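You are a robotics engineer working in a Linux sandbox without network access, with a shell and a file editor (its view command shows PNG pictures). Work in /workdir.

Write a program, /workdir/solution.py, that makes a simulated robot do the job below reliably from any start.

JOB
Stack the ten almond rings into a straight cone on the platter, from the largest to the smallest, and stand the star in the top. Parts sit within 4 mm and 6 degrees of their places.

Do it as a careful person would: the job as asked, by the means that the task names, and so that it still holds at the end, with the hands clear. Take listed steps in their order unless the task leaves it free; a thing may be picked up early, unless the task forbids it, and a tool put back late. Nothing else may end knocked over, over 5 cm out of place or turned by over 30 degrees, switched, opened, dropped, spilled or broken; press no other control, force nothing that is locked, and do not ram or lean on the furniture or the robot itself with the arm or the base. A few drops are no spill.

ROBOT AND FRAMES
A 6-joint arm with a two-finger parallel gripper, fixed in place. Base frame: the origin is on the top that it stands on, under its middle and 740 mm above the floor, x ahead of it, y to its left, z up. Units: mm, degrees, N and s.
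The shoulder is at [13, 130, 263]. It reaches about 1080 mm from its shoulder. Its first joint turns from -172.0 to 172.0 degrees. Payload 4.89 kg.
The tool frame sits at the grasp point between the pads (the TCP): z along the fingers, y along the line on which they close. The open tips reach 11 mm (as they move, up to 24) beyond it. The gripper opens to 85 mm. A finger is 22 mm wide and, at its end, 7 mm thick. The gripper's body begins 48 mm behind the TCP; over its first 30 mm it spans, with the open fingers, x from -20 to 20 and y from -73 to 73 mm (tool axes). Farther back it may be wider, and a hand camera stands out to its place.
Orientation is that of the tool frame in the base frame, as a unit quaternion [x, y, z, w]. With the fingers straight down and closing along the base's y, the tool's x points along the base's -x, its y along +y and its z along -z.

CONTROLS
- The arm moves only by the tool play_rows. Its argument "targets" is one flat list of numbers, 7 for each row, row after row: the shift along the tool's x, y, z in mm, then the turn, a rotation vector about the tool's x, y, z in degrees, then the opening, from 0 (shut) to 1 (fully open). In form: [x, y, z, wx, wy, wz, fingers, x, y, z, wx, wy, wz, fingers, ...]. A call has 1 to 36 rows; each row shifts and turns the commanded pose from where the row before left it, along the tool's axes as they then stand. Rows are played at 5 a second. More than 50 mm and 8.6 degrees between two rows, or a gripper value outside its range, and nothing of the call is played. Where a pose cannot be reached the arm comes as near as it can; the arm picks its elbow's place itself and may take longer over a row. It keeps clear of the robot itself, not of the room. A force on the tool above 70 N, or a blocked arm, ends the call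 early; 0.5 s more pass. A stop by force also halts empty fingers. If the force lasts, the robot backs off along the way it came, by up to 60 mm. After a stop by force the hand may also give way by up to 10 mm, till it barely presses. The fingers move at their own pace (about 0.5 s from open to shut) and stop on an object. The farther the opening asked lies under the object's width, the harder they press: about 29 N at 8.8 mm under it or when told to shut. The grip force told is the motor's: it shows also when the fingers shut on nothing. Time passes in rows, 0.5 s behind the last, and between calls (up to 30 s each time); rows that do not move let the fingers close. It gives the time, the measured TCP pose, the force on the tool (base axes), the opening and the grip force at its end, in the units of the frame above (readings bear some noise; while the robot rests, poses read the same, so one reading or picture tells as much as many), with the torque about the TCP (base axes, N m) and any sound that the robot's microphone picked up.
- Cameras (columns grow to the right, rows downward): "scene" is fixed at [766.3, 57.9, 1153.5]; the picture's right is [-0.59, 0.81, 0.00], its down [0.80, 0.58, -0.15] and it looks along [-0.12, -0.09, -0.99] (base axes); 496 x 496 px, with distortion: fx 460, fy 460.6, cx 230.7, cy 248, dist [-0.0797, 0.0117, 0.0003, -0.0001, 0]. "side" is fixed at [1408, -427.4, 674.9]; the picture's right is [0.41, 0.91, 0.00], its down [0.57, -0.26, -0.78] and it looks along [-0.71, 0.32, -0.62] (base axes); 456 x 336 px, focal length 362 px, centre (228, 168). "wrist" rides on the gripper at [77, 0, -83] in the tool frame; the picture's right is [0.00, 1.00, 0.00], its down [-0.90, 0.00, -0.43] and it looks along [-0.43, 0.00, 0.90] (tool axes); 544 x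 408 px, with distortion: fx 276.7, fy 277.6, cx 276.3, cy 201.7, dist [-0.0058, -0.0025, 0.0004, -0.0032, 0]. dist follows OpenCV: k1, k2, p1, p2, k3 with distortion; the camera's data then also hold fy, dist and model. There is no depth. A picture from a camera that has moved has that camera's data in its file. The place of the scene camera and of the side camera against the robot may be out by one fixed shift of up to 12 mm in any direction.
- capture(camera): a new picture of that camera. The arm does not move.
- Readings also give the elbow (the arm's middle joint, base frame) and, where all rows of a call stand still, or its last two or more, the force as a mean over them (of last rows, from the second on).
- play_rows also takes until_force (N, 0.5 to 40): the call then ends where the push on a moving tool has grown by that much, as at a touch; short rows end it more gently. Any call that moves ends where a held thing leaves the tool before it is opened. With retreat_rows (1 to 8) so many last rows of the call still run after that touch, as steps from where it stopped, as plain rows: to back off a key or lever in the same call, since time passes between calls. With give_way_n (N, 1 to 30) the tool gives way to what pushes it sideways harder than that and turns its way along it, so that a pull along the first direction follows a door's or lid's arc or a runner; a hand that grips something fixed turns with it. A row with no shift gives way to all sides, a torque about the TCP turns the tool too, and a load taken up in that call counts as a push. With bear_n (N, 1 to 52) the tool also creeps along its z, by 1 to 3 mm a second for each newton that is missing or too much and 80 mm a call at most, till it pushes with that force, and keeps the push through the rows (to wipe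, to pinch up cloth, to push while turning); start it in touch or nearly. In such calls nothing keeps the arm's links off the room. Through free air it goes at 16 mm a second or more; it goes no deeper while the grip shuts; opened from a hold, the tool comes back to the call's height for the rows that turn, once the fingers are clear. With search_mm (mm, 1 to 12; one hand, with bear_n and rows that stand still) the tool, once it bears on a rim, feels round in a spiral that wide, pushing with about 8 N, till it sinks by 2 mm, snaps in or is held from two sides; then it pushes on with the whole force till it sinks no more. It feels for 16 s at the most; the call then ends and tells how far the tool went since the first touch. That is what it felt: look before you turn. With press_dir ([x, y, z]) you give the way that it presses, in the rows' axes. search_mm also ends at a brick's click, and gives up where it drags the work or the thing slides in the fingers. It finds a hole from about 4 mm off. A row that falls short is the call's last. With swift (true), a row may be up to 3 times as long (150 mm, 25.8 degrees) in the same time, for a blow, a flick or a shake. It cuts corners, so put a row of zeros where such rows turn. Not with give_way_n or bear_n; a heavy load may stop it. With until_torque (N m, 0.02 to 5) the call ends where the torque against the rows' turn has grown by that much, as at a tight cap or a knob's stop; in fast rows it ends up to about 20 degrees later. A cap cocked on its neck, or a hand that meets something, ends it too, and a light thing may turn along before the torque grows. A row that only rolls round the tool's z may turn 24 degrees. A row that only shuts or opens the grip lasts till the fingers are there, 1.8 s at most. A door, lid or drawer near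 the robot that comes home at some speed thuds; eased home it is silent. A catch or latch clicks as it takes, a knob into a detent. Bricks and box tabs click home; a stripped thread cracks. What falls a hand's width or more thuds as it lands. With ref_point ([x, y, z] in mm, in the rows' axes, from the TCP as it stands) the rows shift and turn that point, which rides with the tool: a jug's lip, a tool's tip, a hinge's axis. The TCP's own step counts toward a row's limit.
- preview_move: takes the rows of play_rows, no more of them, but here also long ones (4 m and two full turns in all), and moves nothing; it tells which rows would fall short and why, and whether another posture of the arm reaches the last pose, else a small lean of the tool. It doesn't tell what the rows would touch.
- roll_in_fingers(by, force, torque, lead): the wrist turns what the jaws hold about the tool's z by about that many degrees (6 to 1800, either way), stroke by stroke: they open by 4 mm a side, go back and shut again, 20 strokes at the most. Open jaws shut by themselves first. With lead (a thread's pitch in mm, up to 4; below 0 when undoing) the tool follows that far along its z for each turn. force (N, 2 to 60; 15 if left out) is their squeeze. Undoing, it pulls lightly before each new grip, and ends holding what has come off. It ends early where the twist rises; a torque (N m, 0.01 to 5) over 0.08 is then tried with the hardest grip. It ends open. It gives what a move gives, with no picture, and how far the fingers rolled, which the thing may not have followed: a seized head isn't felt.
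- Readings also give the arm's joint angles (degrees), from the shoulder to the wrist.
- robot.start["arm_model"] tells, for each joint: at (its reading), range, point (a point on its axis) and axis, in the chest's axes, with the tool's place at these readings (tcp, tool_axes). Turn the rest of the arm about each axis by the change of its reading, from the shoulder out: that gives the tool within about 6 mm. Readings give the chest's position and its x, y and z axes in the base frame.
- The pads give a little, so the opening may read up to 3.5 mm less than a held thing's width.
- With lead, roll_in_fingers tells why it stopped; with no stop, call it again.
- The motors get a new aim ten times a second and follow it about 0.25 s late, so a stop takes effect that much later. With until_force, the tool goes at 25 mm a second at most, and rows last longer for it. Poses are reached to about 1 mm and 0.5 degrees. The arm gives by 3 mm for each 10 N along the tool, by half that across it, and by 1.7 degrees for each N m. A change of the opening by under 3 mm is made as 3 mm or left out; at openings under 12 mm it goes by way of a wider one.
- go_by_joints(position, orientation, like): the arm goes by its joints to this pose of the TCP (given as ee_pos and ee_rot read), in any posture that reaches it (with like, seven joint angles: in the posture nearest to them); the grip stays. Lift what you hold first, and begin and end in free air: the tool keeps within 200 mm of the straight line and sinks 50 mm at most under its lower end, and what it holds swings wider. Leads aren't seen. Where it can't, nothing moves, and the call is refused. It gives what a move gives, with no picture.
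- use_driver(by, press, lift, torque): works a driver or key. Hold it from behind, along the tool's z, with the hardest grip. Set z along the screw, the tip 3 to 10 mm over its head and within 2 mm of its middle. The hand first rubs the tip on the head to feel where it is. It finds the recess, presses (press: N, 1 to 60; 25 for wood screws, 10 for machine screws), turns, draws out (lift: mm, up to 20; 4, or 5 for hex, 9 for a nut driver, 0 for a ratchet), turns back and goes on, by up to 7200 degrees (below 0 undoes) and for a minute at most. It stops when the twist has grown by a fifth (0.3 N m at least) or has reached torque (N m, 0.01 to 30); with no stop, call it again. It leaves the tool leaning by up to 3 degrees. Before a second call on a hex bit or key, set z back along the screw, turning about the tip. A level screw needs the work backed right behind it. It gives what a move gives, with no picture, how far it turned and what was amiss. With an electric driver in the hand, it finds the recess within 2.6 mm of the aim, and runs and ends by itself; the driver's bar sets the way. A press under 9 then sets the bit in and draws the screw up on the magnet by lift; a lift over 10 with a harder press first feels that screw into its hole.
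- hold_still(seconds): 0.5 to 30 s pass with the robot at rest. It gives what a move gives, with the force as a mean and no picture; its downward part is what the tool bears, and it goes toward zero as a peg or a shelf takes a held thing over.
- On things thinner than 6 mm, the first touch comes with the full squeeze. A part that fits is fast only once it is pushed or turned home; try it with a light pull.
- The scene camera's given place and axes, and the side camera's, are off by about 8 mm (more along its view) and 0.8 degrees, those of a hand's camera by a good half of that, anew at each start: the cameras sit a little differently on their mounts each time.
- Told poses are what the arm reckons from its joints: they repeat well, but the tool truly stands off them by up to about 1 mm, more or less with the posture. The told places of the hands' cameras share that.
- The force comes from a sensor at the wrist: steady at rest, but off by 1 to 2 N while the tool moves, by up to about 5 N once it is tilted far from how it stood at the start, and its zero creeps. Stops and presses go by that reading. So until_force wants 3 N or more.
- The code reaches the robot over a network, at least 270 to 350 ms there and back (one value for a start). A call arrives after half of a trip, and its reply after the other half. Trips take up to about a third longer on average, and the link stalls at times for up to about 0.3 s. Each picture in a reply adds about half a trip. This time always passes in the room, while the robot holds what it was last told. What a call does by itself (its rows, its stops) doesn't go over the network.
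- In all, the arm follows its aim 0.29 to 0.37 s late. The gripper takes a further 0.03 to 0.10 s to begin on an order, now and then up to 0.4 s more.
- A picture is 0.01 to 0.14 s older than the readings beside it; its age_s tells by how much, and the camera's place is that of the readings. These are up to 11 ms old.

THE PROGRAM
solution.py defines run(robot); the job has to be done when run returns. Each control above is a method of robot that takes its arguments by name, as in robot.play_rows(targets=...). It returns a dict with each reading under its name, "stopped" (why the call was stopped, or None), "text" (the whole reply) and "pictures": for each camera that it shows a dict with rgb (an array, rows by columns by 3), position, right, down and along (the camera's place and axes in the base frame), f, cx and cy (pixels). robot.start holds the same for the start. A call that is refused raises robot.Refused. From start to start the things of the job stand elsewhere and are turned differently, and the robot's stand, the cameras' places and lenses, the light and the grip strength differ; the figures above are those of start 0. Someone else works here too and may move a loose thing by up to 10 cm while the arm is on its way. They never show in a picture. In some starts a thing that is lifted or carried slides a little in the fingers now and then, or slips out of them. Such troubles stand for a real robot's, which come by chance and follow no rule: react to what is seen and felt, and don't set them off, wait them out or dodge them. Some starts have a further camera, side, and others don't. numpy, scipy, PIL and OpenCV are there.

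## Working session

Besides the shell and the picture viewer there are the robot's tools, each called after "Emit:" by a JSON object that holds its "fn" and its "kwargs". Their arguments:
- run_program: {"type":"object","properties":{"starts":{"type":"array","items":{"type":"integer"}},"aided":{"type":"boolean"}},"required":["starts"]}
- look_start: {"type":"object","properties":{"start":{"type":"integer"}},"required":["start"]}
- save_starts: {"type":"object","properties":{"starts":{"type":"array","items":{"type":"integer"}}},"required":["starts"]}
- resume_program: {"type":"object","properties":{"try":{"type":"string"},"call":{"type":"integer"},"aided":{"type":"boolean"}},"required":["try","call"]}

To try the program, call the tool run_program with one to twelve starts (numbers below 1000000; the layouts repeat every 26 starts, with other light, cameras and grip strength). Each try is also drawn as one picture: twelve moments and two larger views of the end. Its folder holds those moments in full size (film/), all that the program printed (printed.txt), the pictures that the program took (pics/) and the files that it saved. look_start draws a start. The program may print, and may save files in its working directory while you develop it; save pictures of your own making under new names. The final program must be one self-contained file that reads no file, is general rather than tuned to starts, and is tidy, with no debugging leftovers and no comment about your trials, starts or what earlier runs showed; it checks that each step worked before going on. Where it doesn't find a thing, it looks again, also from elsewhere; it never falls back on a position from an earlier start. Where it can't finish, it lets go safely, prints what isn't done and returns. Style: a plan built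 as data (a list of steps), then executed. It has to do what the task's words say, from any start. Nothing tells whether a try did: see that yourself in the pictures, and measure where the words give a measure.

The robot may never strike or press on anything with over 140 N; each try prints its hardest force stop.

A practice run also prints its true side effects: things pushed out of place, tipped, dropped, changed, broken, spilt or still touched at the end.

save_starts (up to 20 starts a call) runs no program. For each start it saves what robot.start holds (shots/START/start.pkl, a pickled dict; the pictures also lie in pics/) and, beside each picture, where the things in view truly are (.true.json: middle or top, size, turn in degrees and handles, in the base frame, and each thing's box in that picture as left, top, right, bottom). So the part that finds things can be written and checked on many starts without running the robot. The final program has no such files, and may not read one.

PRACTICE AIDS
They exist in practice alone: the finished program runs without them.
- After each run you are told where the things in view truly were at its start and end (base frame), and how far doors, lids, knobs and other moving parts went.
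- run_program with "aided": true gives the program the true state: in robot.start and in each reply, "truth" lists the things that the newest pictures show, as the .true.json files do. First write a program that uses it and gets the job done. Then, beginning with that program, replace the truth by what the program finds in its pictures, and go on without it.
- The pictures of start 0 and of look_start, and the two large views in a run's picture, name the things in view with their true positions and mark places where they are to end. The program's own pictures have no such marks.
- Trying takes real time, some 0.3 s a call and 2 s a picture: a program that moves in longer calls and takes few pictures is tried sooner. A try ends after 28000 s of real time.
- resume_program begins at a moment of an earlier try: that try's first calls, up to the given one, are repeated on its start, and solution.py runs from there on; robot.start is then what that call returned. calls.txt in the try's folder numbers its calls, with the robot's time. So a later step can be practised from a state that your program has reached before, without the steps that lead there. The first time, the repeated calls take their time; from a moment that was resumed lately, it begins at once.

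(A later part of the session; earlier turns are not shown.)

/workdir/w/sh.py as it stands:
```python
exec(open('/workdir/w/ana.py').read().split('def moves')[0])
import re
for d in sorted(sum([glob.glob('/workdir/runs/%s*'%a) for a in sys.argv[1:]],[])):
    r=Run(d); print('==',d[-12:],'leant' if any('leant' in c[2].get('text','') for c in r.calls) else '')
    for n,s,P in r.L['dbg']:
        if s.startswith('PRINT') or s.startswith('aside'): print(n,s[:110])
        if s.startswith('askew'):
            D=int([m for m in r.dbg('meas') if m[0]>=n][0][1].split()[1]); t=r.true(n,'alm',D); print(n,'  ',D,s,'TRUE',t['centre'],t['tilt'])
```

Emit:
{"fn": "run_program", "kwargs": {"starts": [90,109,112,114,123,124], "aided": true}}

```text
start 90: the program ran to its end; ended at 650 s after 321 calls; force stops 0; side effects: none; picture: runs/030_start90/film.png
truly, at the start (base frame, mm): red rimmed platter middle [599.0, -3.0, 7.0], turned 45.0 degrees; almond ring middle [336.0, -230.0, 10.0], turned 45.0 degrees; almond ring middle [845.0, 266.0, 10.0], turned 78.0 degrees; almond ring middle [834.0, 45.0, 10.0], turned 115.0 degrees; almond ring middle [440.0, -112.0, 10.0], turned 156.0 degrees; almond ring middle [723.0, 167.0, 10.0], turned -171.0 degrees; almond ring middle [548.0, -193.0, 10.0], turned -47.0 degrees; almond ring middle [925.0, 146.0, 10.0], turned -97.0 degrees; almond ring middle [412.0, -431.0, 10.0], turned 53.0 degrees; almond ring middle [336.0, -230.0, 10.0], turned -19.0 degrees; almond ring middle [845.0, 266.0, 10.0], turned 14.0 degrees; star topper middle [1105.0, 190.0, 19.0], turned 155.0 degrees; leaflet middle [500.0, 267.0, 133.0], turned 41.0 degrees; sweet bun middle [95.0, 459.0, 286.0]; chocolate cookie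 middle [90.0, 435.0, 119.0], turned 39.0 degrees; cherry cookie middle [149.0, 503.0, 119.0], turned 57.0 degrees
truly, at the end (base frame, mm): red rimmed platter middle [599.0, -3.0, 7.0], turned 45.0 degrees; almond ring middle [598.0, -2.0, 14.0], turned 59.0 degrees; almond ring middle [600.0, -3.0, 27.0], turned 63.0 degrees; almond ring middle [599.0, -4.0, 40.0], turned 115.0 degrees; almond ring middle [600.0, -4.0, 53.0], turned 140.0 degrees; almond ring middle [599.0, -3.0, 66.0], turned 174.0 degrees; almond ring middle [599.0, -4.0, 79.0], turned -153.0 degrees; almond ring middle [599.0, -3.0, 92.0], turned -111.0 degrees; almond ring middle [599.0, -3.0, 105.0], turned 114.0 degrees; almond ring middle [599.0, -3.0, 118.0], turned -32.0 degrees; almond ring middle [598.0, -3.0, 131.0], turned 14.0 degrees; star topper middle [598.0, -2.0, 159.0], turned 132.0 degrees; leaflet middle [500.0, 267.0, 133.0], turned 41.0 degrees; lined cookie sheet middle [438.0, -233.0, 7.0], turned 45.0 degrees
321 The cone is stacked and the star stands in its top.

start 109: the program ran to its end; ended at 602 s after 328 calls; force stops 0; side effects: none; picture: runs/030_start109/film.png
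truly, at the start (base frame, mm): red rimmed platter middle [506.0, -103.0, 7.0], turned 135.0 degrees; almond ring middle [725.0, -371.0, 10.0], turned 135.0 degrees; almond ring middle [227.0, 104.0, 10.0], turned 175.0 degrees; almond ring middle [447.0, 120.0, 10.0], turned -148.0 degrees; almond ring middle [607.0, -267.0, 10.0], turned -114.0 degrees; almond ring middle [340.0, -6.0, 10.0], turned -74.0 degrees; almond ring middle [769.0, -87.0, 10.0], turned -61.0 degrees; almond ring middle [336.0, 198.0, 10.0], turned 0.0 degrees; almond ring middle [909.0, -242.0, 10.0], turned -155.0 degrees; almond ring middle [725.0, -371.0, 10.0], turned 71.0 degrees; almond ring middle [227.0, 104.0, 10.0], turned 111.0 degrees; star topper middle [422.0, 278.0, 33.0], turned 115.0 degrees; lined cookie sheet middle [331.0, 111.0, 7.0], turned 138.0 degrees
truly, at the end (base frame, mm): red rimmed platter middle [506.0, -103.0, 7.0], turned 135.0 degrees; almond ring middle [507.0, -103.0, 14.0], turned 151.0 degrees; almond ring middle [505.0, -104.0, 27.0], turned -142.0 degrees; almond ring middle [506.0, -102.0, 40.0], turned -178.0 degrees; almond ring middle [507.0, -102.0, 53.0], turned -114.0 degrees; almond ring middle [505.0, -103.0, 66.0], turned -135.0 degrees; almond ring middle [506.0, -102.0, 79.0], turned -32.0 degrees; almond ring middle [505.0, -101.0, 92.0], turned -61.0 degrees; almond ring middle [506.0, -102.0, 105.0], turned -171.0 degrees; almond ring middle [506.0, -102.0, 118.0], turned 39.0 degrees; almond ring middle [505.0, -102.0, 131.0], turned 112.0 degrees; star topper middle [505.0, -101.0, 159.0], turned 60.0 degrees; leaflet middle [318.0, -292.0, 133.0], turned 134.0 degrees; lined cookie sheet middle [331.0, 111.0, 7.0], turned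 138.0 degrees
328 The cone is stacked and the star stands in its top.

start 112: the program ran to its end; ended at 537 s after 280 calls; force stops 0; side effects: none; picture: runs/030_start112/film.png
truly, at the start (base frame, mm): red rimmed platter middle [576.0, -103.0, 7.0], turned 135.0 degrees; almond ring middle [795.0, -371.0, 10.0], turned 135.0 degrees; almond ring middle [287.0, 95.0, 10.0], turned 175.0 degrees; almond ring middle [507.0, 113.0, 10.0], turned -148.0 degrees; almond ring middle [677.0, -267.0, 10.0], turned -114.0 degrees; almond ring middle [406.0, -29.0, 10.0], turned 33.0 degrees; almond ring middle [782.0, -178.0, 10.0], turned -143.0 degrees; almond ring middle [395.0, 190.0, 10.0], turned 0.0 degrees; almond ring middle [950.0, -240.0, 10.0], turned 54.0 degrees; almond ring middle [795.0, -371.0, 10.0], turned 71.0 degrees; almond ring middle [287.0, 95.0, 10.0], turned 111.0 degrees; star topper middle [428.0, 349.0, 33.0], turned -76.0 degrees; lined cookie sheet middle [391.0, 103.0, 7.0], turned 138.0 degrees
truly, at the end (base frame, mm): red rimmed platter middle [576.0, -103.0, 7.0], turned 135.0 degrees; almond ring middle [578.0, -103.0, 14.0], turned 151.0 degrees; almond ring middle [576.0, -103.0, 27.0], turned 100.0 degrees; almond ring middle [575.0, -103.0, 40.0], turned -176.0 degrees; almond ring middle [577.0, -104.0, 53.0], turned -99.0 degrees; almond ring middle [576.0, -103.0, 66.0], turned 34.0 degrees; almond ring middle [576.0, -103.0, 79.0], turned -173.0 degrees; almond ring middle [577.0, -103.0, 92.0], turned -29.0 degrees; almond ring middle [577.0, -104.0, 105.0], turned 55.0 degrees; almond ring middle [576.0, -102.0, 118.0], turned 85.0 degrees; almond ring middle [578.0, -102.0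, 131.0], turned 154.0 degrees; star topper middle [577.0, -102.0, 159.0], turned -134.0 degrees; leaflet middle [386.0, -293.0, 133.0], turned 135.0 degrees; lined cookie sheet middle [391.0, 103.0, 7.0], turned 138.0 degrees
280 The cone is stacked and the star stands in its top.

start 114: the program ran to its end; ended at 606 s after 303 calls; force stops 0; side effects: none; picture: runs/030_start114/film.png
truly, at the start (base frame, mm): red rimmed platter middle [571.0, -32.0, 7.0], turned 136.0 degrees; almond ring middle [800.0, -301.0, 10.0], turned 135.0 degrees; almond ring middle [315.0, 205.0, 10.0], turned 169.0 degrees; almond ring middle [592.0, 226.0, 10.0], turned 49.0 degrees; almond ring middle [698.0, -166.0, 10.0], turned -58.0 degrees; almond ring middle [417.0, 85.0, 10.0], turned -80.0 degrees; almond ring middle [861.0, -73.0, 10.0], turned 110.0 degrees; almond ring middle [433.0, 288.0, 10.0], turned -6.0 degrees; almond ring middle [998.0, -184.0, 10.0], turned -83.0 degrees; almond ring middle [800.0, -301.0, 10.0], turned 71.0 degrees; almond ring middle [315.0, 205.0, 10.0], turned 105.0 degrees; star topper middle [356.0, 441.0, 13.0], turned 40.0 degrees; leaflet middle [373.0, -165.0, 133.0], turned 134.0 degrees; lined cookie sheet middle [419.0, 201.0, 7.0], turned 132.0 degrees; lined cookie sheet middle [804.0, -198.0, 7.0], turned 135.0 degrees
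truly, at the end (base frame, mm): red rimmed platter middle [571.0, -32.0, 7.0], turned 136.0 degrees; almond ring middle [571.0, -32.0, 14.0], turned 150.0 degrees; almond ring middle [572.0, -32.0, 27.0], turned 94.0 degrees; almond ring middle [572.0, -32.0, 40.0], turned 20.0 degrees; almond ring middle [571.0, -32.0, 53.0], turned -58.0 degrees; almond ring middle [571.0, -32.0, 66.0], turned -154.0 degrees; almond ring middle [571.0, -32.0, 79.0], turned 110.0 degrees; almond ring middle [572.0, -31.0, 92.0], turned 9.0 degrees; almond ring middle [571.0, -32.0, 105.0], turned -76.0 degrees; almond ring middle [571.0, -32.0, 118.0], turned 90.0 degrees; almond ring middle [572.0, -29.0, 131.0], turned 135.0 degrees; star topper middle [572.0, -29.0, 159.0], turned -2.0 degrees; leaflet middle [373.0, -165.0, 133.0], turned 134.0 degrees; lined cookie sheet middle [419.0, 201.0, 7.0], turned 132.0 degrees
303 The cone is stacked and the star stands in its top.

start 123: the program ran to its end; ended at 516 s after 286 calls; force stops 0; side effects: none; picture: runs/030_start123/film.png
truly, at the start (base frame, mm): red rimmed platter middle [597.0, -85.0, 7.0], turned 37.0 degrees; almond ring middle [795.0, -371.0, 10.0], turned 135.0 degrees; almond ring middle [298.0, 133.0, 10.0], turned 172.0 degrees; almond ring middle [518.0, 137.0, 10.0], turned -151.0 degrees; almond ring middle [699.0, -240.0, 10.0], turned 135.0 degrees; almond ring middle [404.0, 18.0, 10.0], turned -77.0 degrees; almond ring middle [835.0, -151.0, 10.0], turned 113.0 degrees; almond ring middle [411.0, 222.0, 10.0], turned -3.0 degrees; almond ring middle [943.0, -291.0, 10.0], turned -101.0 degrees; almond ring middle [795.0, -371.0, 10.0], turned 71.0 degrees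; almond ring middle [298.0, 133.0, 10.0], turned 108.0 degrees; star topper middle [337.0, 277.0, 37.0], turned 109.0 degrees; lined cookie sheet middle [402.0, 135.0, 7.0], turned 135.0 degrees
truly, at the end (base frame, mm): red rimmed platter middle [597.0, -85.0, 7.0], turned 37.0 degrees; almond ring middle [598.0, -85.0, 14.0], turned 151.0 degrees; almond ring middle [597.0, -86.0, 27.0], turned -144.0 degrees; almond ring middle [598.0, -85.0, 40.0], turned -166.0 degrees; almond ring middle [597.0, -85.0, 53.0], turned 135.0 degrees; almond ring middle [597.0, -84.0, 66.0], turned -123.0 degrees; almond ring middle [598.0, -85.0, 79.0], turned 113.0 degrees; almond ring middle [599.0, -85.0, 92.0], turned -49.0 degrees; almond ring middle [598.0, -85.0, 105.0], turned -163.0 degrees; almond ring middle [598.0, -85.0, 118.0], turned 71.0 degrees; almond ring middle [597.0, -86.0, 131.0], turned 108.0 degrees; star topper middle [598.0, -86.0, 159.0], turned 60.0 degrees; leaflet middle [437.0, -304.0, 133.0], turned 136.0 degrees
truly, parts that move: brown carton left top flap turns from 90 (shut) to 0 (open) degrees: 0 at the start, 0 to 0 on the way, 0 at the end
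286 The cone is stacked and the star stands in its top.

start 124: the program ran to its end; ended at 575 s after 300 calls; force stops 0; side effects: none; picture: runs/030_start124/film.png
truly, at the start (base frame, mm): red rimmed platter middle [490.0, -42.0, 7.0], turned 138.0 degrees; almond ring middle [725.0, -301.0, 10.0], turned 135.0 degrees; almond ring middle [234.0, 197.0, 10.0], turned 173.0 degrees; almond ring middle [455.0, 208.0, 10.0], turned -150.0 degrees; almond ring middle [607.0, -197.0, 10.0], turned -114.0 degrees; almond ring middle [345.0, 85.0, 10.0], turned -76.0 degrees; almond ring middle [767.0, -81.0, 10.0], turned -41.0 degrees; almond ring middle [345.0, 289.0, 10.0], turned -2.0 degrees; almond ring middle [917.0, -239.0, 9.0], turned -106.0 degrees; almond ring middle [725.0, -301.0, 10.0], turned 71.0 degrees; almond ring middle [234.0, 197.0, 10.0], turned 109.0 degrees; star topper middle [278.0, 354.0, 37.0], turned 19.0 degrees; lined cookie sheet middle [338.0, 201.0, 7.0], turned 136.0 degrees
truly, at the end (base frame, mm): red rimmed platter middle [490.0, -42.0, 7.0], turned 138.0 degrees; almond ring middle [490.0, -42.0, 14.0], turned 151.0 degrees; almond ring middle [489.0, -42.0, 27.0], turned 53.0 degrees; almond ring middle [489.0, -42.0, 40.0], turned 166.0 degrees; almond ring middle [490.0, -42.0, 53.0], turned -99.0 degrees; almond ring middle [489.0, -43.0, 66.0], turned -90.0 degrees; almond ring middle [490.0, -41.0, 79.0], turned -56.0 degrees; almond ring middle [490.0, -43.0, 92.0], turned -46.0 degrees; almond ring middle [490.0, -42.0, 105.0], turned -105.0 degrees; almond ring middle [490.0, -42.0, 118.0], turned 86.0 degrees; almond ring middle [489.0, -43.0, 131.0], turned 65.0 degrees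; star topper middle [489.0, -43.0, 159.0], turned 15.0 degrees; leaflet middle [319.0, -227.0, 133.0], turned 134.0 degrees; lined cookie sheet middle [338.0, 201.0, 7.0], turned 136.0 degrees
300 The cone is stacked and the star stands in its top.
```

```bash
cd /workdir/w && python3 sh.py 030 2>&1 | tail -60; ls runs 2>/dev/null | tail; ls ../runs | tail -20; cat build.sh
```

```text
== 030_start109 
257 aside [725.1 -370.2 10.5] t0.0 [727.3 -367.6 30.0] t151.9
328 PRINT The cone is stacked and the star stands in its top.
== 030_start112 
280 PRINT The cone is stacked and the star stands in its top.
== 030_start114 
303 PRINT The cone is stacked and the star stands in its top.
== 030_start123 
286 PRINT The cone is stacked and the star stands in its top.
== 030_start124 
300 PRINT The cone is stacked and the star stands in its top.
== /030_start90 
196    72 askew <[1223.9 319.3 28.8] t4.1 s0.38 v0.99> <[1218.0 318.9 29.5] t5.4 s0.08 v0.97> TRUE [412.0, -431.0, 10.0] 5
278 aside [336.2 -228.4 20.7] t84.3 [323.5 -237.0 35.9] t134.8
321 PRINT The cone is stacked and the star stands in its top.
026_start105
026_start106
026_start107
026_start108
026_start110
026_start90
027_start90
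028_start90
029_start111
029_start113
029_start116
029_start121
029_start128
029_start90
030_start109
030_start112
030_start114
030_start123
030_start124
030_start90
#!/bin/bash
cd /workdir
if [ "$1" = final ]; then cat w/parts/*.py | grep -v '# DBG$' > solution.py; else cat w/parts/*.py w/harness.py $1 > solution.py; fi
python3 -m py_compile solution.py && wc -l solution.py
```

```bash
cd /workdir/w && cat parts/00_head.py parts/10_view.py
```

```text
"""Stack ten almond rings into a cone on the platter and stand the star in its top.

The hand camera, calibrated on the platter's red band, finds the parts and measures each one
just before it is gripped, in the fingers, and after it is set down.
Lengths are in mm, angles in degrees, and places in the robot's base frame.
"""
import itertools
from collections import namedtuple
from contextlib import suppress

import cv2
import numpy as np
from scipy.ndimage import gaussian_filter, gaussian_filter1d
from scipy.optimize import least_squares, minimize
from scipy.spatial.transform import Rotation

# The parts.
DIAMETERS = list(range(142, 51, -10))
WALL, RING_HEIGHT = 15.0, 13.0
SHEET_TOP, RING_REST = 4.0, 10.5
PLATTER_RADIUS, PLATTER_FLOOR, PLATTER_RIM = 95.0, 8.0, 15.0
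RIM_RADIUS, BAND_RADIUS, BAND_HEIGHT = 96.5, 89.3, 12.4
CARD_WIDTH, CARD_HEIGHT = 420.0, 265.0
CARD_FRONT, CARD_TOP = -96.0, 55.0
CARD_CORNERS = ((-CARD_WIDTH / 2, CARD_FRONT, 0), (CARD_WIDTH / 2, CARD_FRONT, 0),
                (CARD_WIDTH / 2, CARD_TOP, CARD_HEIGHT), (-CARD_WIDTH / 2, CARD_TOP, CARD_HEIGHT))
TABLE_LENGTH, TABLE_FRONT, PLATTER_FORWARD = 1200.0, -400.0, 135.0
RACK_SIDES, RACK_FRONT, FREE_BESIDE = (-160.0, 270.0), 410.0, 275.0
PEG_RADIUS, PEG_LENGTH = 9.5, 12.0
COLLAR_RADIUS, COLLAR_MIDDLE, COLLAR_TOP = 17.0, 16.3, 20.7
STAR_MIDDLE, STAR_RADIUS, STAR_NOTCH, STAR_THICKNESS = 43.5, 21.0, 9.4, 4.3
BEVEL = 0.6
TOPPER = "topper"

# The robot.
SHOULDER, BASE_PLATE = np.array([60.0, 0.0, 263.0]), np.array([150.0, 185.0, 110.0])
SWIVELS, LEAST_LEANS, SPANS = (-103, 20, 28, 70, 118), (-45, -45, -15, -14, 4), (161.0, 812.0)
UPPER_ARM, FOREARM, WRIST_LINK, WRIST_OFFSET, TOOL_LENGTH = 425.0, 392.0, 100.0, 134.0, 242.1
CAMERA, SIGHT_SLANT = np.array([77.0, 0.0, -83.0]), 16.0
FULL_OPENING, FINGER_WIDTH = 85.0, 22.0
OWN_MARGIN, ARM_MARGIN, TRAVEL_MARGIN, ELBOW_ROOM = 32.0, 25.0, 15.0, 5.0

# The way of working.
TABLE_PLACES = ((500, 0), (550, -50), (550, 50), (850, 0))
SEARCH_PLACES = ((370, 0), (370, 180), (0, 0), (640, 0), (640, 180), (400, -50), (400, -130), (400, 50), (400, 130))
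SCAN_REACH = 380.0
CARD_SIGHTS = (((-120, 560, 15), (-50, 520, 20), (20, 600, 5), (80, 520, 15), (140, 560, 15)),
               ((150, 620, 20), (90, 640, 5), (30, 560, 20), (-30, 640, 10), (-90, 580, 20), (-150, 620, 10)))
CLOSE_SIGHTS = ((130, 240, 15), (70, 330, 35), (20, 420, 0), (-20, 220, 10), (-70, 300, 35), (-130, 280, 5))
SHIFT_SLACK, RING_SLACK, TOPPER_SLACK = (10, 10, 0, 0, 0, 0), (6, 6, 2, 2, 2, 0), (4, 4, 4, 6, 6, 6)
SEATING_LEANS, MOVING_LEANS = (0, 5, 10, 15, 20), (0, 7, 14, 21, 28, 35, 42, 50)
SQUEEZE, SQUEEZE_SPAN, FIRMER = 13.0, 3.5, 4.0
SEATED, ASTRAY, GROOVE_DOUBT, LEVEL = 2.2, 3.4, 1.2, 5.0
CONE_CHECKS = (112, 82, 52, TOPPER)
ATTEMPTS = 8

UP = np.array([0.0, 0.0, 1.0])

Pose = namedtuple("Pose", "p R")


class Trouble(Exception):
    """A step did not go as it should."""


class NoWay(Trouble):
    """The arm has no free way to where it should go."""


# ---------------------------------------------------------------- geometry

def unit(v):
    return v / np.linalg.norm(v, axis=-1, keepdims=True)


def turn(axis, degrees):
    return Rotation.from_rotvec(np.radians(degrees) * np.asarray(axis, float)).as_matrix()


def heading(degrees):
    a = np.radians(degrees)
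    return np.stack([np.cos(a), np.sin(a), np.zeros_like(a)], -1)


def bearing(v):
    return float(np.degrees(np.arctan2(v[1], v[0])))


def angle_between(a, b):
    return float(np.degrees(np.arctan2(np.linalg.norm(np.cross(a, b)), a @ b)))


def swing(a, b):
    """The shortest turn that takes direction a to direction b."""
    axis = np.cross(a, b)
    size = np.linalg.norm(axis)
    return np.eye(3) if size < 1e-9 else turn(axis / size, angle_between(a, b))


def tilt_of(pose):
    return angle_between(pose.R[:, 2], UP)


def apart(a, b):
    """Horizontal distance."""
    return float(np.hypot(a[0] - b[0], a[1] - b[1]))


def at_height(p, z):
    return np.array([p[0], p[1], z], float)


def compose(a, b):
    return Pose(a.p + a.R @ b.p, a.R @ b.R)


def inverse(a):
    return Pose(-a.R.T @ a.p, a.R.T)


def shifted(pose, by):
    return Pose(pose.p + by, pose.R)


def raised(pose, by):
    return shifted(pose, by * UP)


def nudged(pose, by, frame):
    """The pose turned about a frame's origin by the rotation vector by[3:] and shifted by by[:3], in its axes."""
    return compose(compose(frame, Pose(by[:3], turn(by[3:], 1))), compose(inverse(frame), pose))


def hand_axes(yaw, pitch=0.0):
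    """Fingers down with the camera behind them as seen along yaw; pitch leans them towards it."""
    return turn(UP, yaw) @ np.diag([-1.0, 1.0, -1.0]) @ turn([0, 1, 0], pitch)


def tip_reach(opening):
    """How far the fingertips stand beyond the TCP at this opening."""
    return np.sqrt(57.15 ** 2 - (opening / 2 - 5.7) ** 2) - 33.0


def box_corners(xs, ys, zs):
    return np.array(list(itertools.product(xs, ys, zs)), float)


# ---------------------------------------------------------------- pictures

class View:
    """A picture, its camera, and colour ratios that do not change with light and shade.

    Its contrast is the share of the ratios' usual steps that is left where much of it is blown out.
    """

    def __init__(self, picture):
        self.lens = picture
        self.rgb = cv2.GaussianBlur(np.asarray(picture["rgb"], np.float32), (0, 0), 0.7)
        logs = np.log(self.rgb + 6.0)
        self.warm = logs[..., 0] - logs[..., 2]
        self.red = logs[..., 0] - logs[..., 1]
        self.yellow = logs[..., 1] - logs[..., 2]
        self.light = logs.mean(-1)
        damped = np.log(self.rgb + 0.35 * np.percentile(self.rgb[..., 0], 80))
        self.crust = damped[..., 0] - damped[..., 2]
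        self.shade = -cv2.morphologyEx(self.light, cv2.MORPH_OPEN, np.ones((5, 5)))
        axes = np.array([picture["right"], picture["down"], picture["along"]], float).T
        self.told = Pose(np.array(picture["position"], float), Rotation.from_matrix(axes).as_matrix())
        self.pose = self.told
        self.hand = None
        self.clear = np.ones(self.warm.shape, np.float32)
        self.contrast = max(0.3, 1 - 2 * (self.rgb[..., 0] > 252).mean())

    def correct(self, fix):
        """Apply the hand camera's mounting error: a shift and a turn in its own axes."""
        self.pose = compose(self.told, Pose(fix[:3], turn(fix[3:], 1)))

    def mask_hand(self, hand, opening):
        """Leave out the part of a hand camera's picture that the fingers fill."""
        self.hand = hand
        half, tip = opening / 2, tip_reach(opening)
        for side in (-1, 1):
            pad = box_corners((-12, 12), (side * (half - 1.5), side * (half + 9)), (tip + 1.5, tip - 40))
            back = box_corners((-12, 12), (side * (half + 17),), (tip - 18, tip - 40))
            knuckle = box_corners((-19, 19), (side * (half - 1.5), side * (half + 26)), (tip - 38,))
            root = box_corners((-21, 21), (0, side * 76), (-66,))
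            for part in (np.vstack([pad, back]), np.vstack([knuckle, root])):
                pixels = self.project(hand.p + part @ hand.R.T)
                cv2.fillConvexPoly(self.clear, cv2.convexHull(np.round(pixels).astype(np.int32)), 0.0)

    def project(self, points):
        local = (points - self.pose.p) @ self.pose.R
        depth = np.maximum(local[..., 2], 1e-3)
        x, y = np.clip(local[..., 0] / depth, -3, 3), np.clip(local[..., 1] / depth, -3, 3)
        k1, k2, p1, p2, k3 = self.lens.get("dist", np.zeros(5))
        r2 = np.minimum(x * x + y * y, 2.0)
        radial = 1 + r2 * (k1 + r2 * (k2 + r2 * k3))
        u = x * radial + 2 * p1 * x * y + p2 * (r2 + 2 * x * x)
        v = y * radial + 2 * p2 * x * y + p1 * (r2 + 2 * y * y)
        f = self.lens["f"]
        return np.stack([f * u + self.lens["cx"], self.lens.get("fy", f) * v + self.lens["cy"]], -1)

    def on_plane(self, pixels, z):
        """Where the rays through these pixels meet the level plane at height z."""
        f = self.lens["f"]
        matrix = np.array([[f, 0, self.lens["cx"]], [0, self.lens.get("fy", f), self.lens["cy"]], [0, 0, 1]])
        pixels = np.asarray(pixels, float).reshape(-1, 1, 2)
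        flat = cv2.undistortPoints(pixels, matrix, np.array(self.lens.get("dist", np.zeros(5)), float))[:, 0]
        rays = np.column_stack([flat, np.ones(len(flat))]) @ self.pose.R.T
        return self.pose.p + rays * ((z - self.pose.p[2]) / np.minimum(rays[:, 2], -1e-3))[:, None]

    def sample(self, image, pixels):
        grid = np.ascontiguousarray(pixels.reshape((-1, 1, 2) if pixels.ndim == 2 else pixels.shape), np.float32)
        values = cv2.remap(image, grid, None, cv2.INTER_LINEAR, borderMode=cv2.BORDER_CONSTANT)
        return values.reshape(pixels.shape[:-1] + image.shape[2:])

    def sees(self, pixels):
        return self.sample(self.clear, pixels) > 0.99

    def pixels_per_mm(self, point):
        return self.lens["f"] / max((point - self.pose.p) @ self.pose.R[:, 2], 1.0)


class Plan:
    """A picture redrawn as seen from straight above, on a square grid at height z."""

    def __init__(self, view, middle, reach, z, step):
        ticks = np.arange(-reach, reach + step / 2, step)
        x, y = np.meshgrid(middle[0] + ticks, middle[1] + ticks)
        self.points = np.stack([x, y, np.full_like(x, z)], -1)
        self.view, self.step = view, step
        self.pixels = view.project(self.points)
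        self.seen = view.sees(self.pixels).astype(np.float32)

    def circle_means(self, image, radius, width, sectors):
        """For each cell, the image's mean on each sector of a circle round it (NaN if unseen)."""
        size = int((radius + width) / self.step) + 2
        x, y = np.meshgrid(*[np.arange(-size, size + 1) * self.step] * 2)
        band = np.clip((width / 2 - abs(np.hypot(x, y) - radius)) / self.step + 0.5, 0, 1)
        sector = np.floor(np.arctan2(y, x) / (2 * np.pi) * sectors) % sectors
        values = self.view.sample(image, self.pixels) * self.seen
        means = []
        for k in range(sectors):
            kernel = (band * (sector == k)).astype(np.float32)
            kernel /= kernel.sum()
            total, share = (cv2.filter2D(m, -1, kernel, borderType=cv2.BORDER_CONSTANT) for m in (values, self.seen))
            means.append(np.where(share > 0.6, total / np.maximum(share, 0.6), np.nan))
        return np.array(means)

    def peaks(self, score, least, spacing):
        """The score's local maxima above least, as (score, place), best first."""
        score = score.astype(np.float32)
        size = 2 * int(spacing / self.step) + 1
        top = (score >= cv2.dilate(score, np.ones((size, size), np.uint8))) & (score > least)
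        return sorted(zip(score[top].tolist(), self.points[top]), key=lambda peak: -peak[0])


Trace = namedtuple("Trace", "view index pixels normals tried")


def trace(view, image, points, along, inward, reach, least, ridge=0.0):
    """Look across a model's outline, up to reach mm, for a rise of the image towards its inside.

    With ridge (a width in mm) it looks for a bright line instead.
    """
    pixels = view.project(points)
    tangents = view.project(points + 0.5 * along) - pixels
    normals = unit(tangents[:, ::-1] * [1, -1] + 1e-9)
    normals *= np.sign(((view.project(points + 0.5 * inward) - pixels) * normals).sum(1))[:, None]
    scale = view.pixels_per_mm(points.mean(0))
    span = max(reach * scale, 1.5)
    blur = max(ridge * scale / 3, 0.8)
    steps = np.arange(-span - 3 * blur, span + 3 * blur + 0.25, 0.5)
    lines = pixels[:, None] + steps[:, None] * normals[:, None]
    profile = view.sample(image, lines)
    if ridge:
        response = (gaussian_filter1d(profile, 2 * blur, mode="nearest")
                    - gaussian_filter1d(profile, 5 * blur, mode="nearest"))
    else:
        response = gaussian_filter1d(profile, 2 * blur, order=1, mode="nearest") * 7 * blur
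    best = np.argmax(response * (abs(steps) <= span) * (1 - 0.4 * (steps / span) ** 2), 1).clip(1, len(steps) - 2)
    rows = np.arange(len(points))
    before, peak, after = (response[rows, best + k] for k in (-1, 0, 1))
    offset = steps[best] + 0.25 * ((before - after) / np.minimum(before - 2 * peak + after, -1e-6)).clip(-2, 2)
    tried = view.sees(lines)[:, abs(steps) <= span + 1].all(1)
    found = np.flatnonzero(tried & (peak > least * view.contrast) & (abs(offset) < span))
    return Trace(view, found, (pixels + offset[:, None] * normals)[found], normals[found], int(tried.sum()))


def misses(found, points):
    """By how many pixels the model's points miss the traced outline."""
    return ((found.view.project(points[found.index]) - found.pixels) * found.normals).sum(1)


def softened(errors, scale=0.7):
    """Residuals whose squares make a Cauchy loss, so that stray edges count for little."""
    return np.sign(errors) * scale * np.sqrt(np.log1p((errors / scale) ** 2))
```

```bash
cd /workdir/w && cat parts/20_find.py
```

```text
# ---------------------------------------------------------------- finding the parts

Fit = namedtuple("Fit", "pose support seen")

ROUND = heading(np.arange(0, 360, 4.0))
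ROUND_ALONG = np.cross(UP, ROUND)


def fit_outline(views, outline, guess, slack, reaches, frame=None, tolerance=1.3):
    """Move a pose till a model's outline lies on the edges in the views.

    outline(view, pose) gives groups of (image, points, along, inward, least, ridge) in the
    model's axes.  slack tells how far the pose may be off the guess, in each of the six ways of
    the frame.  The support is the share of the visible outline that ends within the tolerance
    (in pixels) of an edge.
    """
    frame = frame or Pose(guess.p, np.eye(3))
    slack = np.asarray(slack, float)
    free = slack > 0
    change = np.zeros(6)

    def pose_at(values):
        change[free] = values
        return nudged(guess, change, frame)

    def errors(pose):
        return np.concatenate([misses(found, pose.p + points @ pose.R.T) for found, points in traces] + [[]])

    values, pose, traces = change[free], guess, []
    for reach in reaches:
        traces = [(trace(view, image, pose.p + points @ pose.R.T, along @ pose.R.T, inward @ pose.R.T,
                         reach, least, ridge), points)
                  for view in views for image, points, along, inward, least, ridge in outline(view, pose)
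                  if len(points)]
        if sum(len(found.index) for found, _ in traces) < 12:
            return Fit(guess, 0.0, 0.0)
        scale = max(0.7, 0.25 * reach)
        values = least_squares(lambda v: np.concatenate([softened(errors(pose_at(v)), scale), v / slack[free]]),
                               values, max_nfev=12).x
        pose = pose_at(values)
    tried = sum(found.tried for found, _ in traces)
    return Fit(pose, float((abs(errors(pose)) < tolerance).sum() / tried), tried / sum(len(points) for _, points in traces))


def sector_score(contrast, enough, least_seen):
    """Mean of the sectors' contrasts, each capped at enough, as a share of that."""
    seen = np.isfinite(contrast)
    total = np.clip(np.nan_to_num(contrast), -enough, enough).sum(0) / enough
    return total / np.maximum(seen.sum(0), least_seen * len(contrast))


def band_outline(view, _pose=None):
    return [(view.red, BAND_RADIUS * ROUND + BAND_HEIGHT * UP, ROUND_ALONG, -ROUND, 0.04, 5.0)]


def rim_outline(view, _pose=None):
    """The platter's edge against the wood: less exact than the band, but plain from afar in any light."""
    china = -cv2.morphologyEx(view.yellow, cv2.MORPH_OPEN, np.ones((3, 3)))
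    return [(china, RIM_RADIUS * ROUND + BAND_HEIGHT * UP, ROUND_ALONG, -ROUND, 0.05, 0)]


def find_platter(view, middle, reach):
    """The pose of a white disc of the platter's size, or None."""
    plan = Plan(view, middle, reach + PLATTER_RADIUS + 20, BAND_HEIGHT, 3.0)
    table, china = (plan.circle_means(view.yellow, RIM_RADIUS + k, 6, 12) for k in (8, -12))
    for _, place in plan.peaks(sector_score(table - china, 0.15, 0.8), 0.65, 40)[:1]:
        guess = Pose(at_height(place, 0), np.eye(3))
        fit = fit_outline([view], rim_outline, guess, (20, 20, 0, 0, 0, 0), (16, 10, 7), tolerance=2.2)
        if fit.support > 0.6:
            return fit.pose
    return None


def calibrate(views, platter, outline):
    """The hand camera's mounting error, the platter's pose, and each view's misfit in pixels."""
    groups = [outline(view)[0] for view in views]
    circle = platter.p + groups[0][1]
    slack = np.array([8, 8, 8, 1, 1, 1, 50, 50, 1])

    def errors(values):
        for view in views:
            view.correct(values[:6])
        return [misses(found, circle + values[6:]) for found in traces]

    values = np.zeros(9)
    for reach in (22, 14, 8, 4, 3):
        traces = [trace(view, image, circle + values[6:], along, inward, reach, least, ridge)
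                  for view, (image, _, along, inward, least, ridge) in zip(views, groups)]
        values = least_squares(lambda v: np.concatenate([softened(np.concatenate(errors(v)), reach / 4), v / slack]),
                               values).x
        errors(values)
    misfits = [np.median(abs(e)) if len(e) > 0.6 * max(found.tried, 30) else np.inf
               for e, found in zip(errors(values), traces)]
    return values[:6], shifted(platter, values[6:]), np.array(misfits)


def border_of(corners):
    """Points round a flat quadrangle, the border's direction at each, and the way in."""
    sides = np.roll(corners, -1, 0) - corners
    shares = np.linspace(0.06, 0.94, 10)
    points = (corners[:, None] + shares[:, None] * sides[:, None]).reshape(-1, 3)
    return points, np.repeat(unit(sides), 10, 0), np.repeat(unit(np.roll(sides, -1, 0)), 10, 0)


def table_outline(view, _pose=None):
    """The table's front edge; the table's x runs along it and its y towards the back."""
    points = box_corners(np.linspace(-0.44, 0.44, 10) * TABLE_LENGTH, (TABLE_FRONT,), (0,))
    wood = (2.5 * view.yellow + view.light - view.red) / view.contrast
    return [(wood, points, *(np.tile(axis, (len(points), 1)) for axis in np.eye(3)[:2]), 0.15, 0)]


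def card_outline(view, _pose=None):
    """The instruction card's leaning face."""
    paper = cv2.morphologyEx(view.light - 2 * view.warm, cv2.MORPH_CLOSE, np.ones((7, 7)))
    return [(paper, *border_of(np.array(CARD_CORNERS, float)), 0.15, 0)]


def find_flat(views, outline, origin, offsets, yaws):
    """The best fit of the table or the card, sought at these turns and offsets from the origin."""
    groups = [outline(view)[0] for view in views]
    guesses = []
    for yaw in yaws:
        axes = turn(UP, yaw)
        middles = origin + offsets @ axes.T
        score = 0.0
        for view, (image, points, _, inward, _, _) in zip(views, groups):
            inner, outer = (view.project(middles[:, None] + (points + k * inward)[::2] @ axes.T) for k in (14, -14))
            contrast = view.sample(image, inner) - view.sample(image, outer)
            score += (np.clip(contrast / 0.4, -1, 1) * view.sees(inner) * view.sees(outer)).sum(1)
        guesses.append((score.max(), Pose(middles[score.argmax()], axes)))
    fits = [fit_outline(views, outline, guess, (20, 20, 0, 0, 0, 5), (22, 14, 8, 6))
            for _, guess in sorted(guesses, key=lambda guess: -guess[0])[:4]]
    dbg("flat", max(fits, key=lambda fit: fit.support * fit.seen))  # DBG
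    return max(fits, key=lambda fit: fit.support * fit.seen)


def find_card(views, platter):
    """The pose of the card, which stands near the platter and faces it, or None."""
    offsets = box_corners(range(-195, 196, 15), range(150, 420, 15), (0,))
    fit = find_flat(views, card_outline, platter.p, offsets, range(0, 360, 5))
    return fit.pose if fit.support > 0.4 else None


def find_table(views, platter, card):
    """The table's pose by its front edge; if that does not show, as the card and the platter suggest it."""
    offsets = box_corners((0,), PLATTER_FORWARD + np.arange(-120, 121, 10), (0,))
    fit = find_flat(views, table_outline, platter.p, offsets, bearing(card.R[:, 0]) + np.arange(-20, 21, 2))
    return fit.pose if fit.support > 0.7 else Pose(platter.p + PLATTER_FORWARD * card.R[:, 1], card.R)


def ring_outline(diameter):
    """A ring's inner and outer silhouette, which depend on where it is seen from."""
    tube = (diameter - WALL) / 2 * ROUND - 1.3 * UP

    def outline(view, pose):
        sight = pose.R.T @ (view.pose.p - pose.p) - tube
        out = unit(sight[:, 2:] * ROUND - (sight * ROUND).sum(1)[:, None] * UP) * np.sign(sight[:, 2:])
        return [(view.crust, tube - 8.0 * out, ROUND_ALONG, out, 0.075, 0),
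                (view.crust, tube + (6.9 + 2.6 * out[:, 2:] ** 2) * out, ROUND_ALONG, -out, 0.075, 0)]
    return outline


def hole_outline(diameter):
    """The top ring's hole, against the white platter or the cone's dark inside."""
    def outline(view, pose):
        red, _, blue = np.moveaxis(view.rgb, -1, 0)
        return [((red - blue) / np.float32(np.percentile(red, 80)), *ring_outline(diameter)(view, pose)[0][1:])]
    return outline


def groove_outline(diameter):
    """The shaded lower edge of a stacked ring, on the side that faces the camera."""
    def outline(view, pose):
        near = ROUND @ unit((view.pose.p - pose.p) * [1, 1, 0]) > 0.6
        points = diameter / 2 * ROUND[near] - RING_HEIGHT / 2 * UP
        image = view.crust if diameter == DIAMETERS[0] else view.shade
        return [(image, points, ROUND_ALONG[near], np.broadcast_to(UP, points.shape), 0.08, 0)]
    return outline


def squashed(outline, hand, share):
    """The outline of a soft part that the fingers have shortened by a share along their closing line."""
    def in_grip(view, pose):
        grip = compose(inverse(pose), hand)
        closing = grip.R[:, 1]
        return [(image, points - share * np.outer((points - grip.p) @ closing, closing), *rest)
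                for image, points, *rest in outline(view, pose)]
    return in_grip


def ring_candidates(view, middle, reach, diameters, z, least=0.45):
    """Places where a ring's colour forms a circle, as (score, diameter, place), best first."""
    plan = Plan(view, middle, reach + max(diameters) / 2 + 20, z, 2.5)
    sizes = {diameter + k for diameter in diameters for k in (-30, 0, 30)}
    means = {size: plan.circle_means(view.warm, (size - WALL) / 2, 6, 8) for size in sizes}
    found = []
    for diameter in diameters:
        contrast = means[diameter] - np.maximum(means[diameter - 30], means[diameter + 30])
        found += [(score, diameter, place) for score, place in plan.peaks(sector_score(contrast, 0.4, 0.7), least, 15)
                  if apart(place, middle) < reach]
    return sorted(found, key=lambda candidate: -candidate[0])


def flat_rings(view, middle, reach, diameters):
    """The poses of the rings that lie flat round a place, by diameter, the plainest first."""
    fits = [(diameter, fit_outline([view], ring_outline(diameter), Pose(place, np.eye(3)), SHIFT_SLACK, (6, 4, 3)))
            for _, diameter, place in ring_candidates(view, middle, reach, diameters, RING_REST)[:25]]
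    rings = {}
    for diameter, fit in sorted(fits, key=lambda item: -item[1].support * item[1].seen):
        if fit.support > 0.7 and fit.support * fit.seen > 0.5 and not same_ring(diameter, fit.pose, rings):
            rings.setdefault(diameter, fit.pose)
    return rings


def same_ring(diameter, pose, parts):
    """Those of the parts that would fill the same room as this ring."""
    return [part for part, other in parts.items()
            if part != TOPPER and abs(part - diameter) < 2 * WALL and np.linalg.norm(other.p - pose.p) < 12]


def ring_shadow(view, diameter, pose, margin=0.0):
    """The pixels that a ring covers, from 0 to 1."""
    cover = np.zeros(view.clear.shape, np.uint8)
    tube = pose.p + (diameter - WALL) / 2 * ROUND[::2] @ pose.R.T
    if ((tube - view.pose.p) @ view.pose.R[:, 2]).min() > 50:
        width = round((WALL - 1 + 2 * margin) * view.pixels_per_mm(pose.p))
        cv2.polylines(cover, [np.round(16 * view.project(tube)).astype(np.int32)], True, 255, width, cv2.LINE_AA, 4)
    return cover * np.float32(1 / 255)


def stray_crust(view, room, crust):
    """Above zero where the rings' colour shows and nothing known explains it, below zero where it does not show."""
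    baked = cv2.morphologyEx(view.crust, cv2.MORPH_CLOSE, np.ones((5, 5))) - crust + 0.1
    stray = np.clip(np.minimum(baked, view.warm - 1.7 * view.red + 0.2) / 0.05, -1, 1) * view.clear
    for part, pose in room.parts.items():
        if part != TOPPER:
            stray *= 1 - ring_shadow(view, part, pose, 2.5)
    border = room.card.p + border_of(np.array(CARD_CORNERS, float))[0] @ room.card.R.T
    border = border[(border - view.pose.p) @ view.pose.R[:, 2] > 20]
    most = np.ones_like(stray)
    if len(border):
        cv2.fillConvexPoly(most, cv2.convexHull(np.round(view.project(border)).astype(np.int32)), 0.0)
    return np.minimum(stray, most)


def askew_ring_guesses(views, strays, diameter, middle, room, reach=170.0, step=5.0):
    """Poses, at any tilt, in which a ring's wall lies on stray crust in all views, the best first."""
    pad = int(diameter / 2 / step) + 1
    level, upright = (np.arange(low - pad * step, high + pad * step, step) for low, high in ((-reach, reach), (5, 170)))
    grid = np.stack(np.meshgrid(middle[0] + level, middle[1] + level, upright, indexing="ij"), -1)
    votes = np.zeros(grid.shape[:3], np.float32)
    for view, stray in zip(views, strays):
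        pixels = view.project(grid).reshape(-1, len(upright), 2)
        votes += (view.sample(stray + 0.3 * view.clear, pixels).reshape(votes.shape) - 0.3) / len(views)
    likely = votes > -0.3
    votes[likely] -= room.distance(grid[likely]) < 0
    votes = gaussian_filter(votes - (grid[..., 2] < 0), 0.6)
    centres, guesses = grid[pad:-pad, pad:-pad, pad:-pad].reshape(-1, 3), []
    for tilt in range(0, 90, 14):
        for way in np.linspace(0, 360, 1 + round(23 * np.sin(np.radians(tilt))), endpoint=False):
            axes = turn(heading(way), tilt)
            cells = np.round((diameter - WALL) / 2 * ROUND[::5] @ axes.T / step).astype(int)
            score = sum(votes[pad + i:i - pad, pad + j:j - pad, pad + k:k - pad] for i, j, k in cells)
            guesses.append((score.max(), Pose(centres[score.argmax()], axes)))
    return [guess for _, guess in sorted(guesses, key=lambda guess: -guess[0])]


def fit_askew_ring(views, diameter, middle, room, crust):
    """The pose of a ring that may lean or lie on something, by its silhouette in views from all round."""
    strays = [stray_crust(view, room, crust) for view in views]

    def covered(pose, images, margin=0.0):
        """The images' sum over the ring's silhouettes, in square mm."""
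        return sum(np.vdot(ring_shadow(view, diameter, pose, margin), image) / view.pixels_per_mm(pose.p) ** 2
                   for view, image in zip(views, images))

    def standing_out(pose):
        """The stray crust on the silhouettes, less any that spreads beyond them."""
        inside = covered(pose, strays)
        return inside - max(covered(pose, strays, WALL / 2) - inside, 0)

    def cost(by, guess):
        """A ring neither sinks into things nor floats above them."""
        pose = nudged(guess, np.append(by, 0), guess)
        tube = pose.p + (diameter - WALL) / 2 * ROUND[::5] @ pose.R.T
        gaps = np.minimum(room.distance(tube), tube[:, 2])
        return 100 * (np.maximum(5.5 - gaps, 0).mean() + max(gaps.min() - 28, 0)) - standing_out(pose)

    options = {"initial_simplex": np.vstack([np.zeros(5), np.diag([4, 4, 4, 8, 8])]), "xatol": 0.3, "fatol": 3}
    guesses = askew_ring_guesses(views, strays, diameter, middle, room)[:4]
    guesses += [Pose(middle, np.eye(3)), Pose(at_height(room.platter.p, seat_height(diameter)), np.eye(3))]
    tries = [(minimize(cost, np.zeros(5), (guess,), "Nelder-Mead", options=options), guess) for guess in guesses]
    best, guess = min(tries, key=lambda attempt: attempt[0].fun)
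    pose = nudged(guess, np.append(best.x, 0), guess)
    pose = Pose(pose.p, swing(UP, pose.R[:, 2] * np.sign(pose.R[2, 2])))
    seen = covered(pose, map(abs, strays)) + 1
    return Fit(pose, standing_out(pose) / seen, seen / (covered(pose, map(np.ones_like, strays)) + 1))


def topper_parts():
    """The topper as convex parts (corner lists) with their colours; its z runs from peg to star."""
    circle = heading(np.arange(0, 360, 10.0))
    parts = [("red", np.vstack([circle * (radius - BEVEL) + z * UP for z in (low + BEVEL, high)]))
             for radius, low, high in ((PEG_RADIUS, 0, PEG_LENGTH), (COLLAR_RADIUS, PEG_LENGTH, COLLAR_TOP))]
    rim = heading(90 + 36.0 * np.arange(10))[:, [0, 2, 1]] * np.tile([STAR_RADIUS, STAR_NOTCH], 5)[:, None]
    half = np.array([0, STAR_THICKNESS / 2, 0])
    for k in range(0, 10, 2):
        kite = np.array([rim[k - 1], rim[k], rim[k + 1], -0.2 * rim[k]]) + STAR_MIDDLE * UP
        parts.append(("gold", np.vstack([kite + half, kite - half])))
    return parts


def topper_outline(view, pose):
    """The topper's silhouette: the edges of each part's hull that no other part covers."""
    parts = topper_parts()
    pixels = [view.project(pose.p + corners @ pose.R.T).astype(np.float32) for _, corners in parts]
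    hulls = [cv2.convexHull(flat, returnPoints=False).ravel() for flat in pixels]
    groups = {"red": [], "gold": []}
    for k, (colour, corners) in enumerate(parts):
        for a, b in zip(corners[hulls[k]], corners[np.roll(hulls[k], -1)]):
            count = max(1, int(np.linalg.norm(b - a) / 2))
            groups[colour] += [(k, *(a + (b - a) * (i + 0.5) / count), *unit(b - a), *unit(corners.mean(0) - (a + b) / 2))
                               for i in range(count)]
    outline = []
    for colour, image, least in (("red", view.red, 0.15), ("gold", view.yellow, 0.2)):
        rows = np.array(groups[colour])
        flat = view.project(pose.p + rows[:, 1:4] @ pose.R.T)
        open_air = np.ones(len(rows), bool)
        for k, hull in enumerate(hulls):
            corners = pixels[k][hull]
            edges = unit(np.roll(corners, -1, 0) - corners + 1e-6)
            offsets = flat[:, None] - corners
            depth = (edges[:, 0] * offsets[..., 1] - edges[:, 1] * offsets[..., 0]).min(1)
            open_air &= (rows[:, 0] == k) | (depth < -1.0)
        rows = rows[open_air]
        outline.append((image, rows[:, 1:4], rows[:, 4:7], rows[:, 7:], least, 0))
    return outline


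def topper_blobs(view):
    """The pixel middles (red, gold or None) of solid red patches, the largest first."""
    usable = (view.clear > 0) & (view.rgb[..., 0] > 35)
    red = usable & (view.red - view.yellow > 0.33) & (view.red > np.median(view.red) + 0.22)
    gold = usable & (view.yellow > np.median(view.yellow) + 0.55)
    count, labels, stats, middles = cv2.connectedComponentsWithStats(red.astype(np.uint8))
    blobs = []
    for k in range(1, count):
        scale = view.pixels_per_mm(view.on_plane(middles[k], PEG_LENGTH)[0])
        width, area = stats[k, 2:4].max() / scale, stats[k, 4] / scale ** 2
        if not (100 < area < 4000 and width < 85 and area > 0.15 * width ** 2):
            continue
        rows, columns = np.nonzero(gold)
        near = np.hypot(columns - middles[k][0], rows - middles[k][1]) < 60 * scale
        star = np.array([columns[near].mean(), rows[near].mean()]) if near.sum() > 25 * scale ** 2 else None
        blobs.append((area, middles[k], star))
    return [blob[1:] for blob in sorted(blobs, key=lambda blob: -blob[0])]


def crossing(views, pixels):
    """The point nearest to the rays through one pixel of each view."""
    rays = [unit(view.on_plane(pixel, 0)[0] - view.pose.p) for view, pixel in zip(views, pixels)]
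    across = [np.eye(3) - np.outer(ray, ray) for ray in rays]
    return np.linalg.solve(sum(across), sum(a @ view.pose.p for a, view in zip(across, views)))


def fit_topper(views, near):
    """The topper's pose, standing or lying, from two or more close views of it."""
    sightings = []
    for view in views:
        blobs = topper_blobs(view)
        if blobs:
            sightings.append((view, *min(blobs, key=lambda blob: np.linalg.norm(blob[0] - view.project(near)))))
    if len(sightings) < 2:
        return Fit(None, 0.0, 0.0)
    seen_by, reds, golds = zip(*sightings)
    collar = crossing(seen_by, reds)
    axes = [UP]
    if all(gold is not None for gold in golds):
        axes.append(unit(crossing(seen_by, golds) - collar))
    fits = []
    for axis, roll in itertools.product(axes, range(0, 180, 30)):
        guess = Pose(collar - (PEG_LENGTH + 2) * axis, swing(UP, axis) @ turn(UP, roll))
        fits.append(fit_outline(views, topper_outline, guess, (8, 8, 8, 25, 25, 25), (8, 5, 3)))
    best = max(fits, key=lambda fit: fit.support)
    return fit_outline(views, topper_outline, best.pose, (8, 8, 8, 25, 25, 25), (3, 2, 1.5))
```

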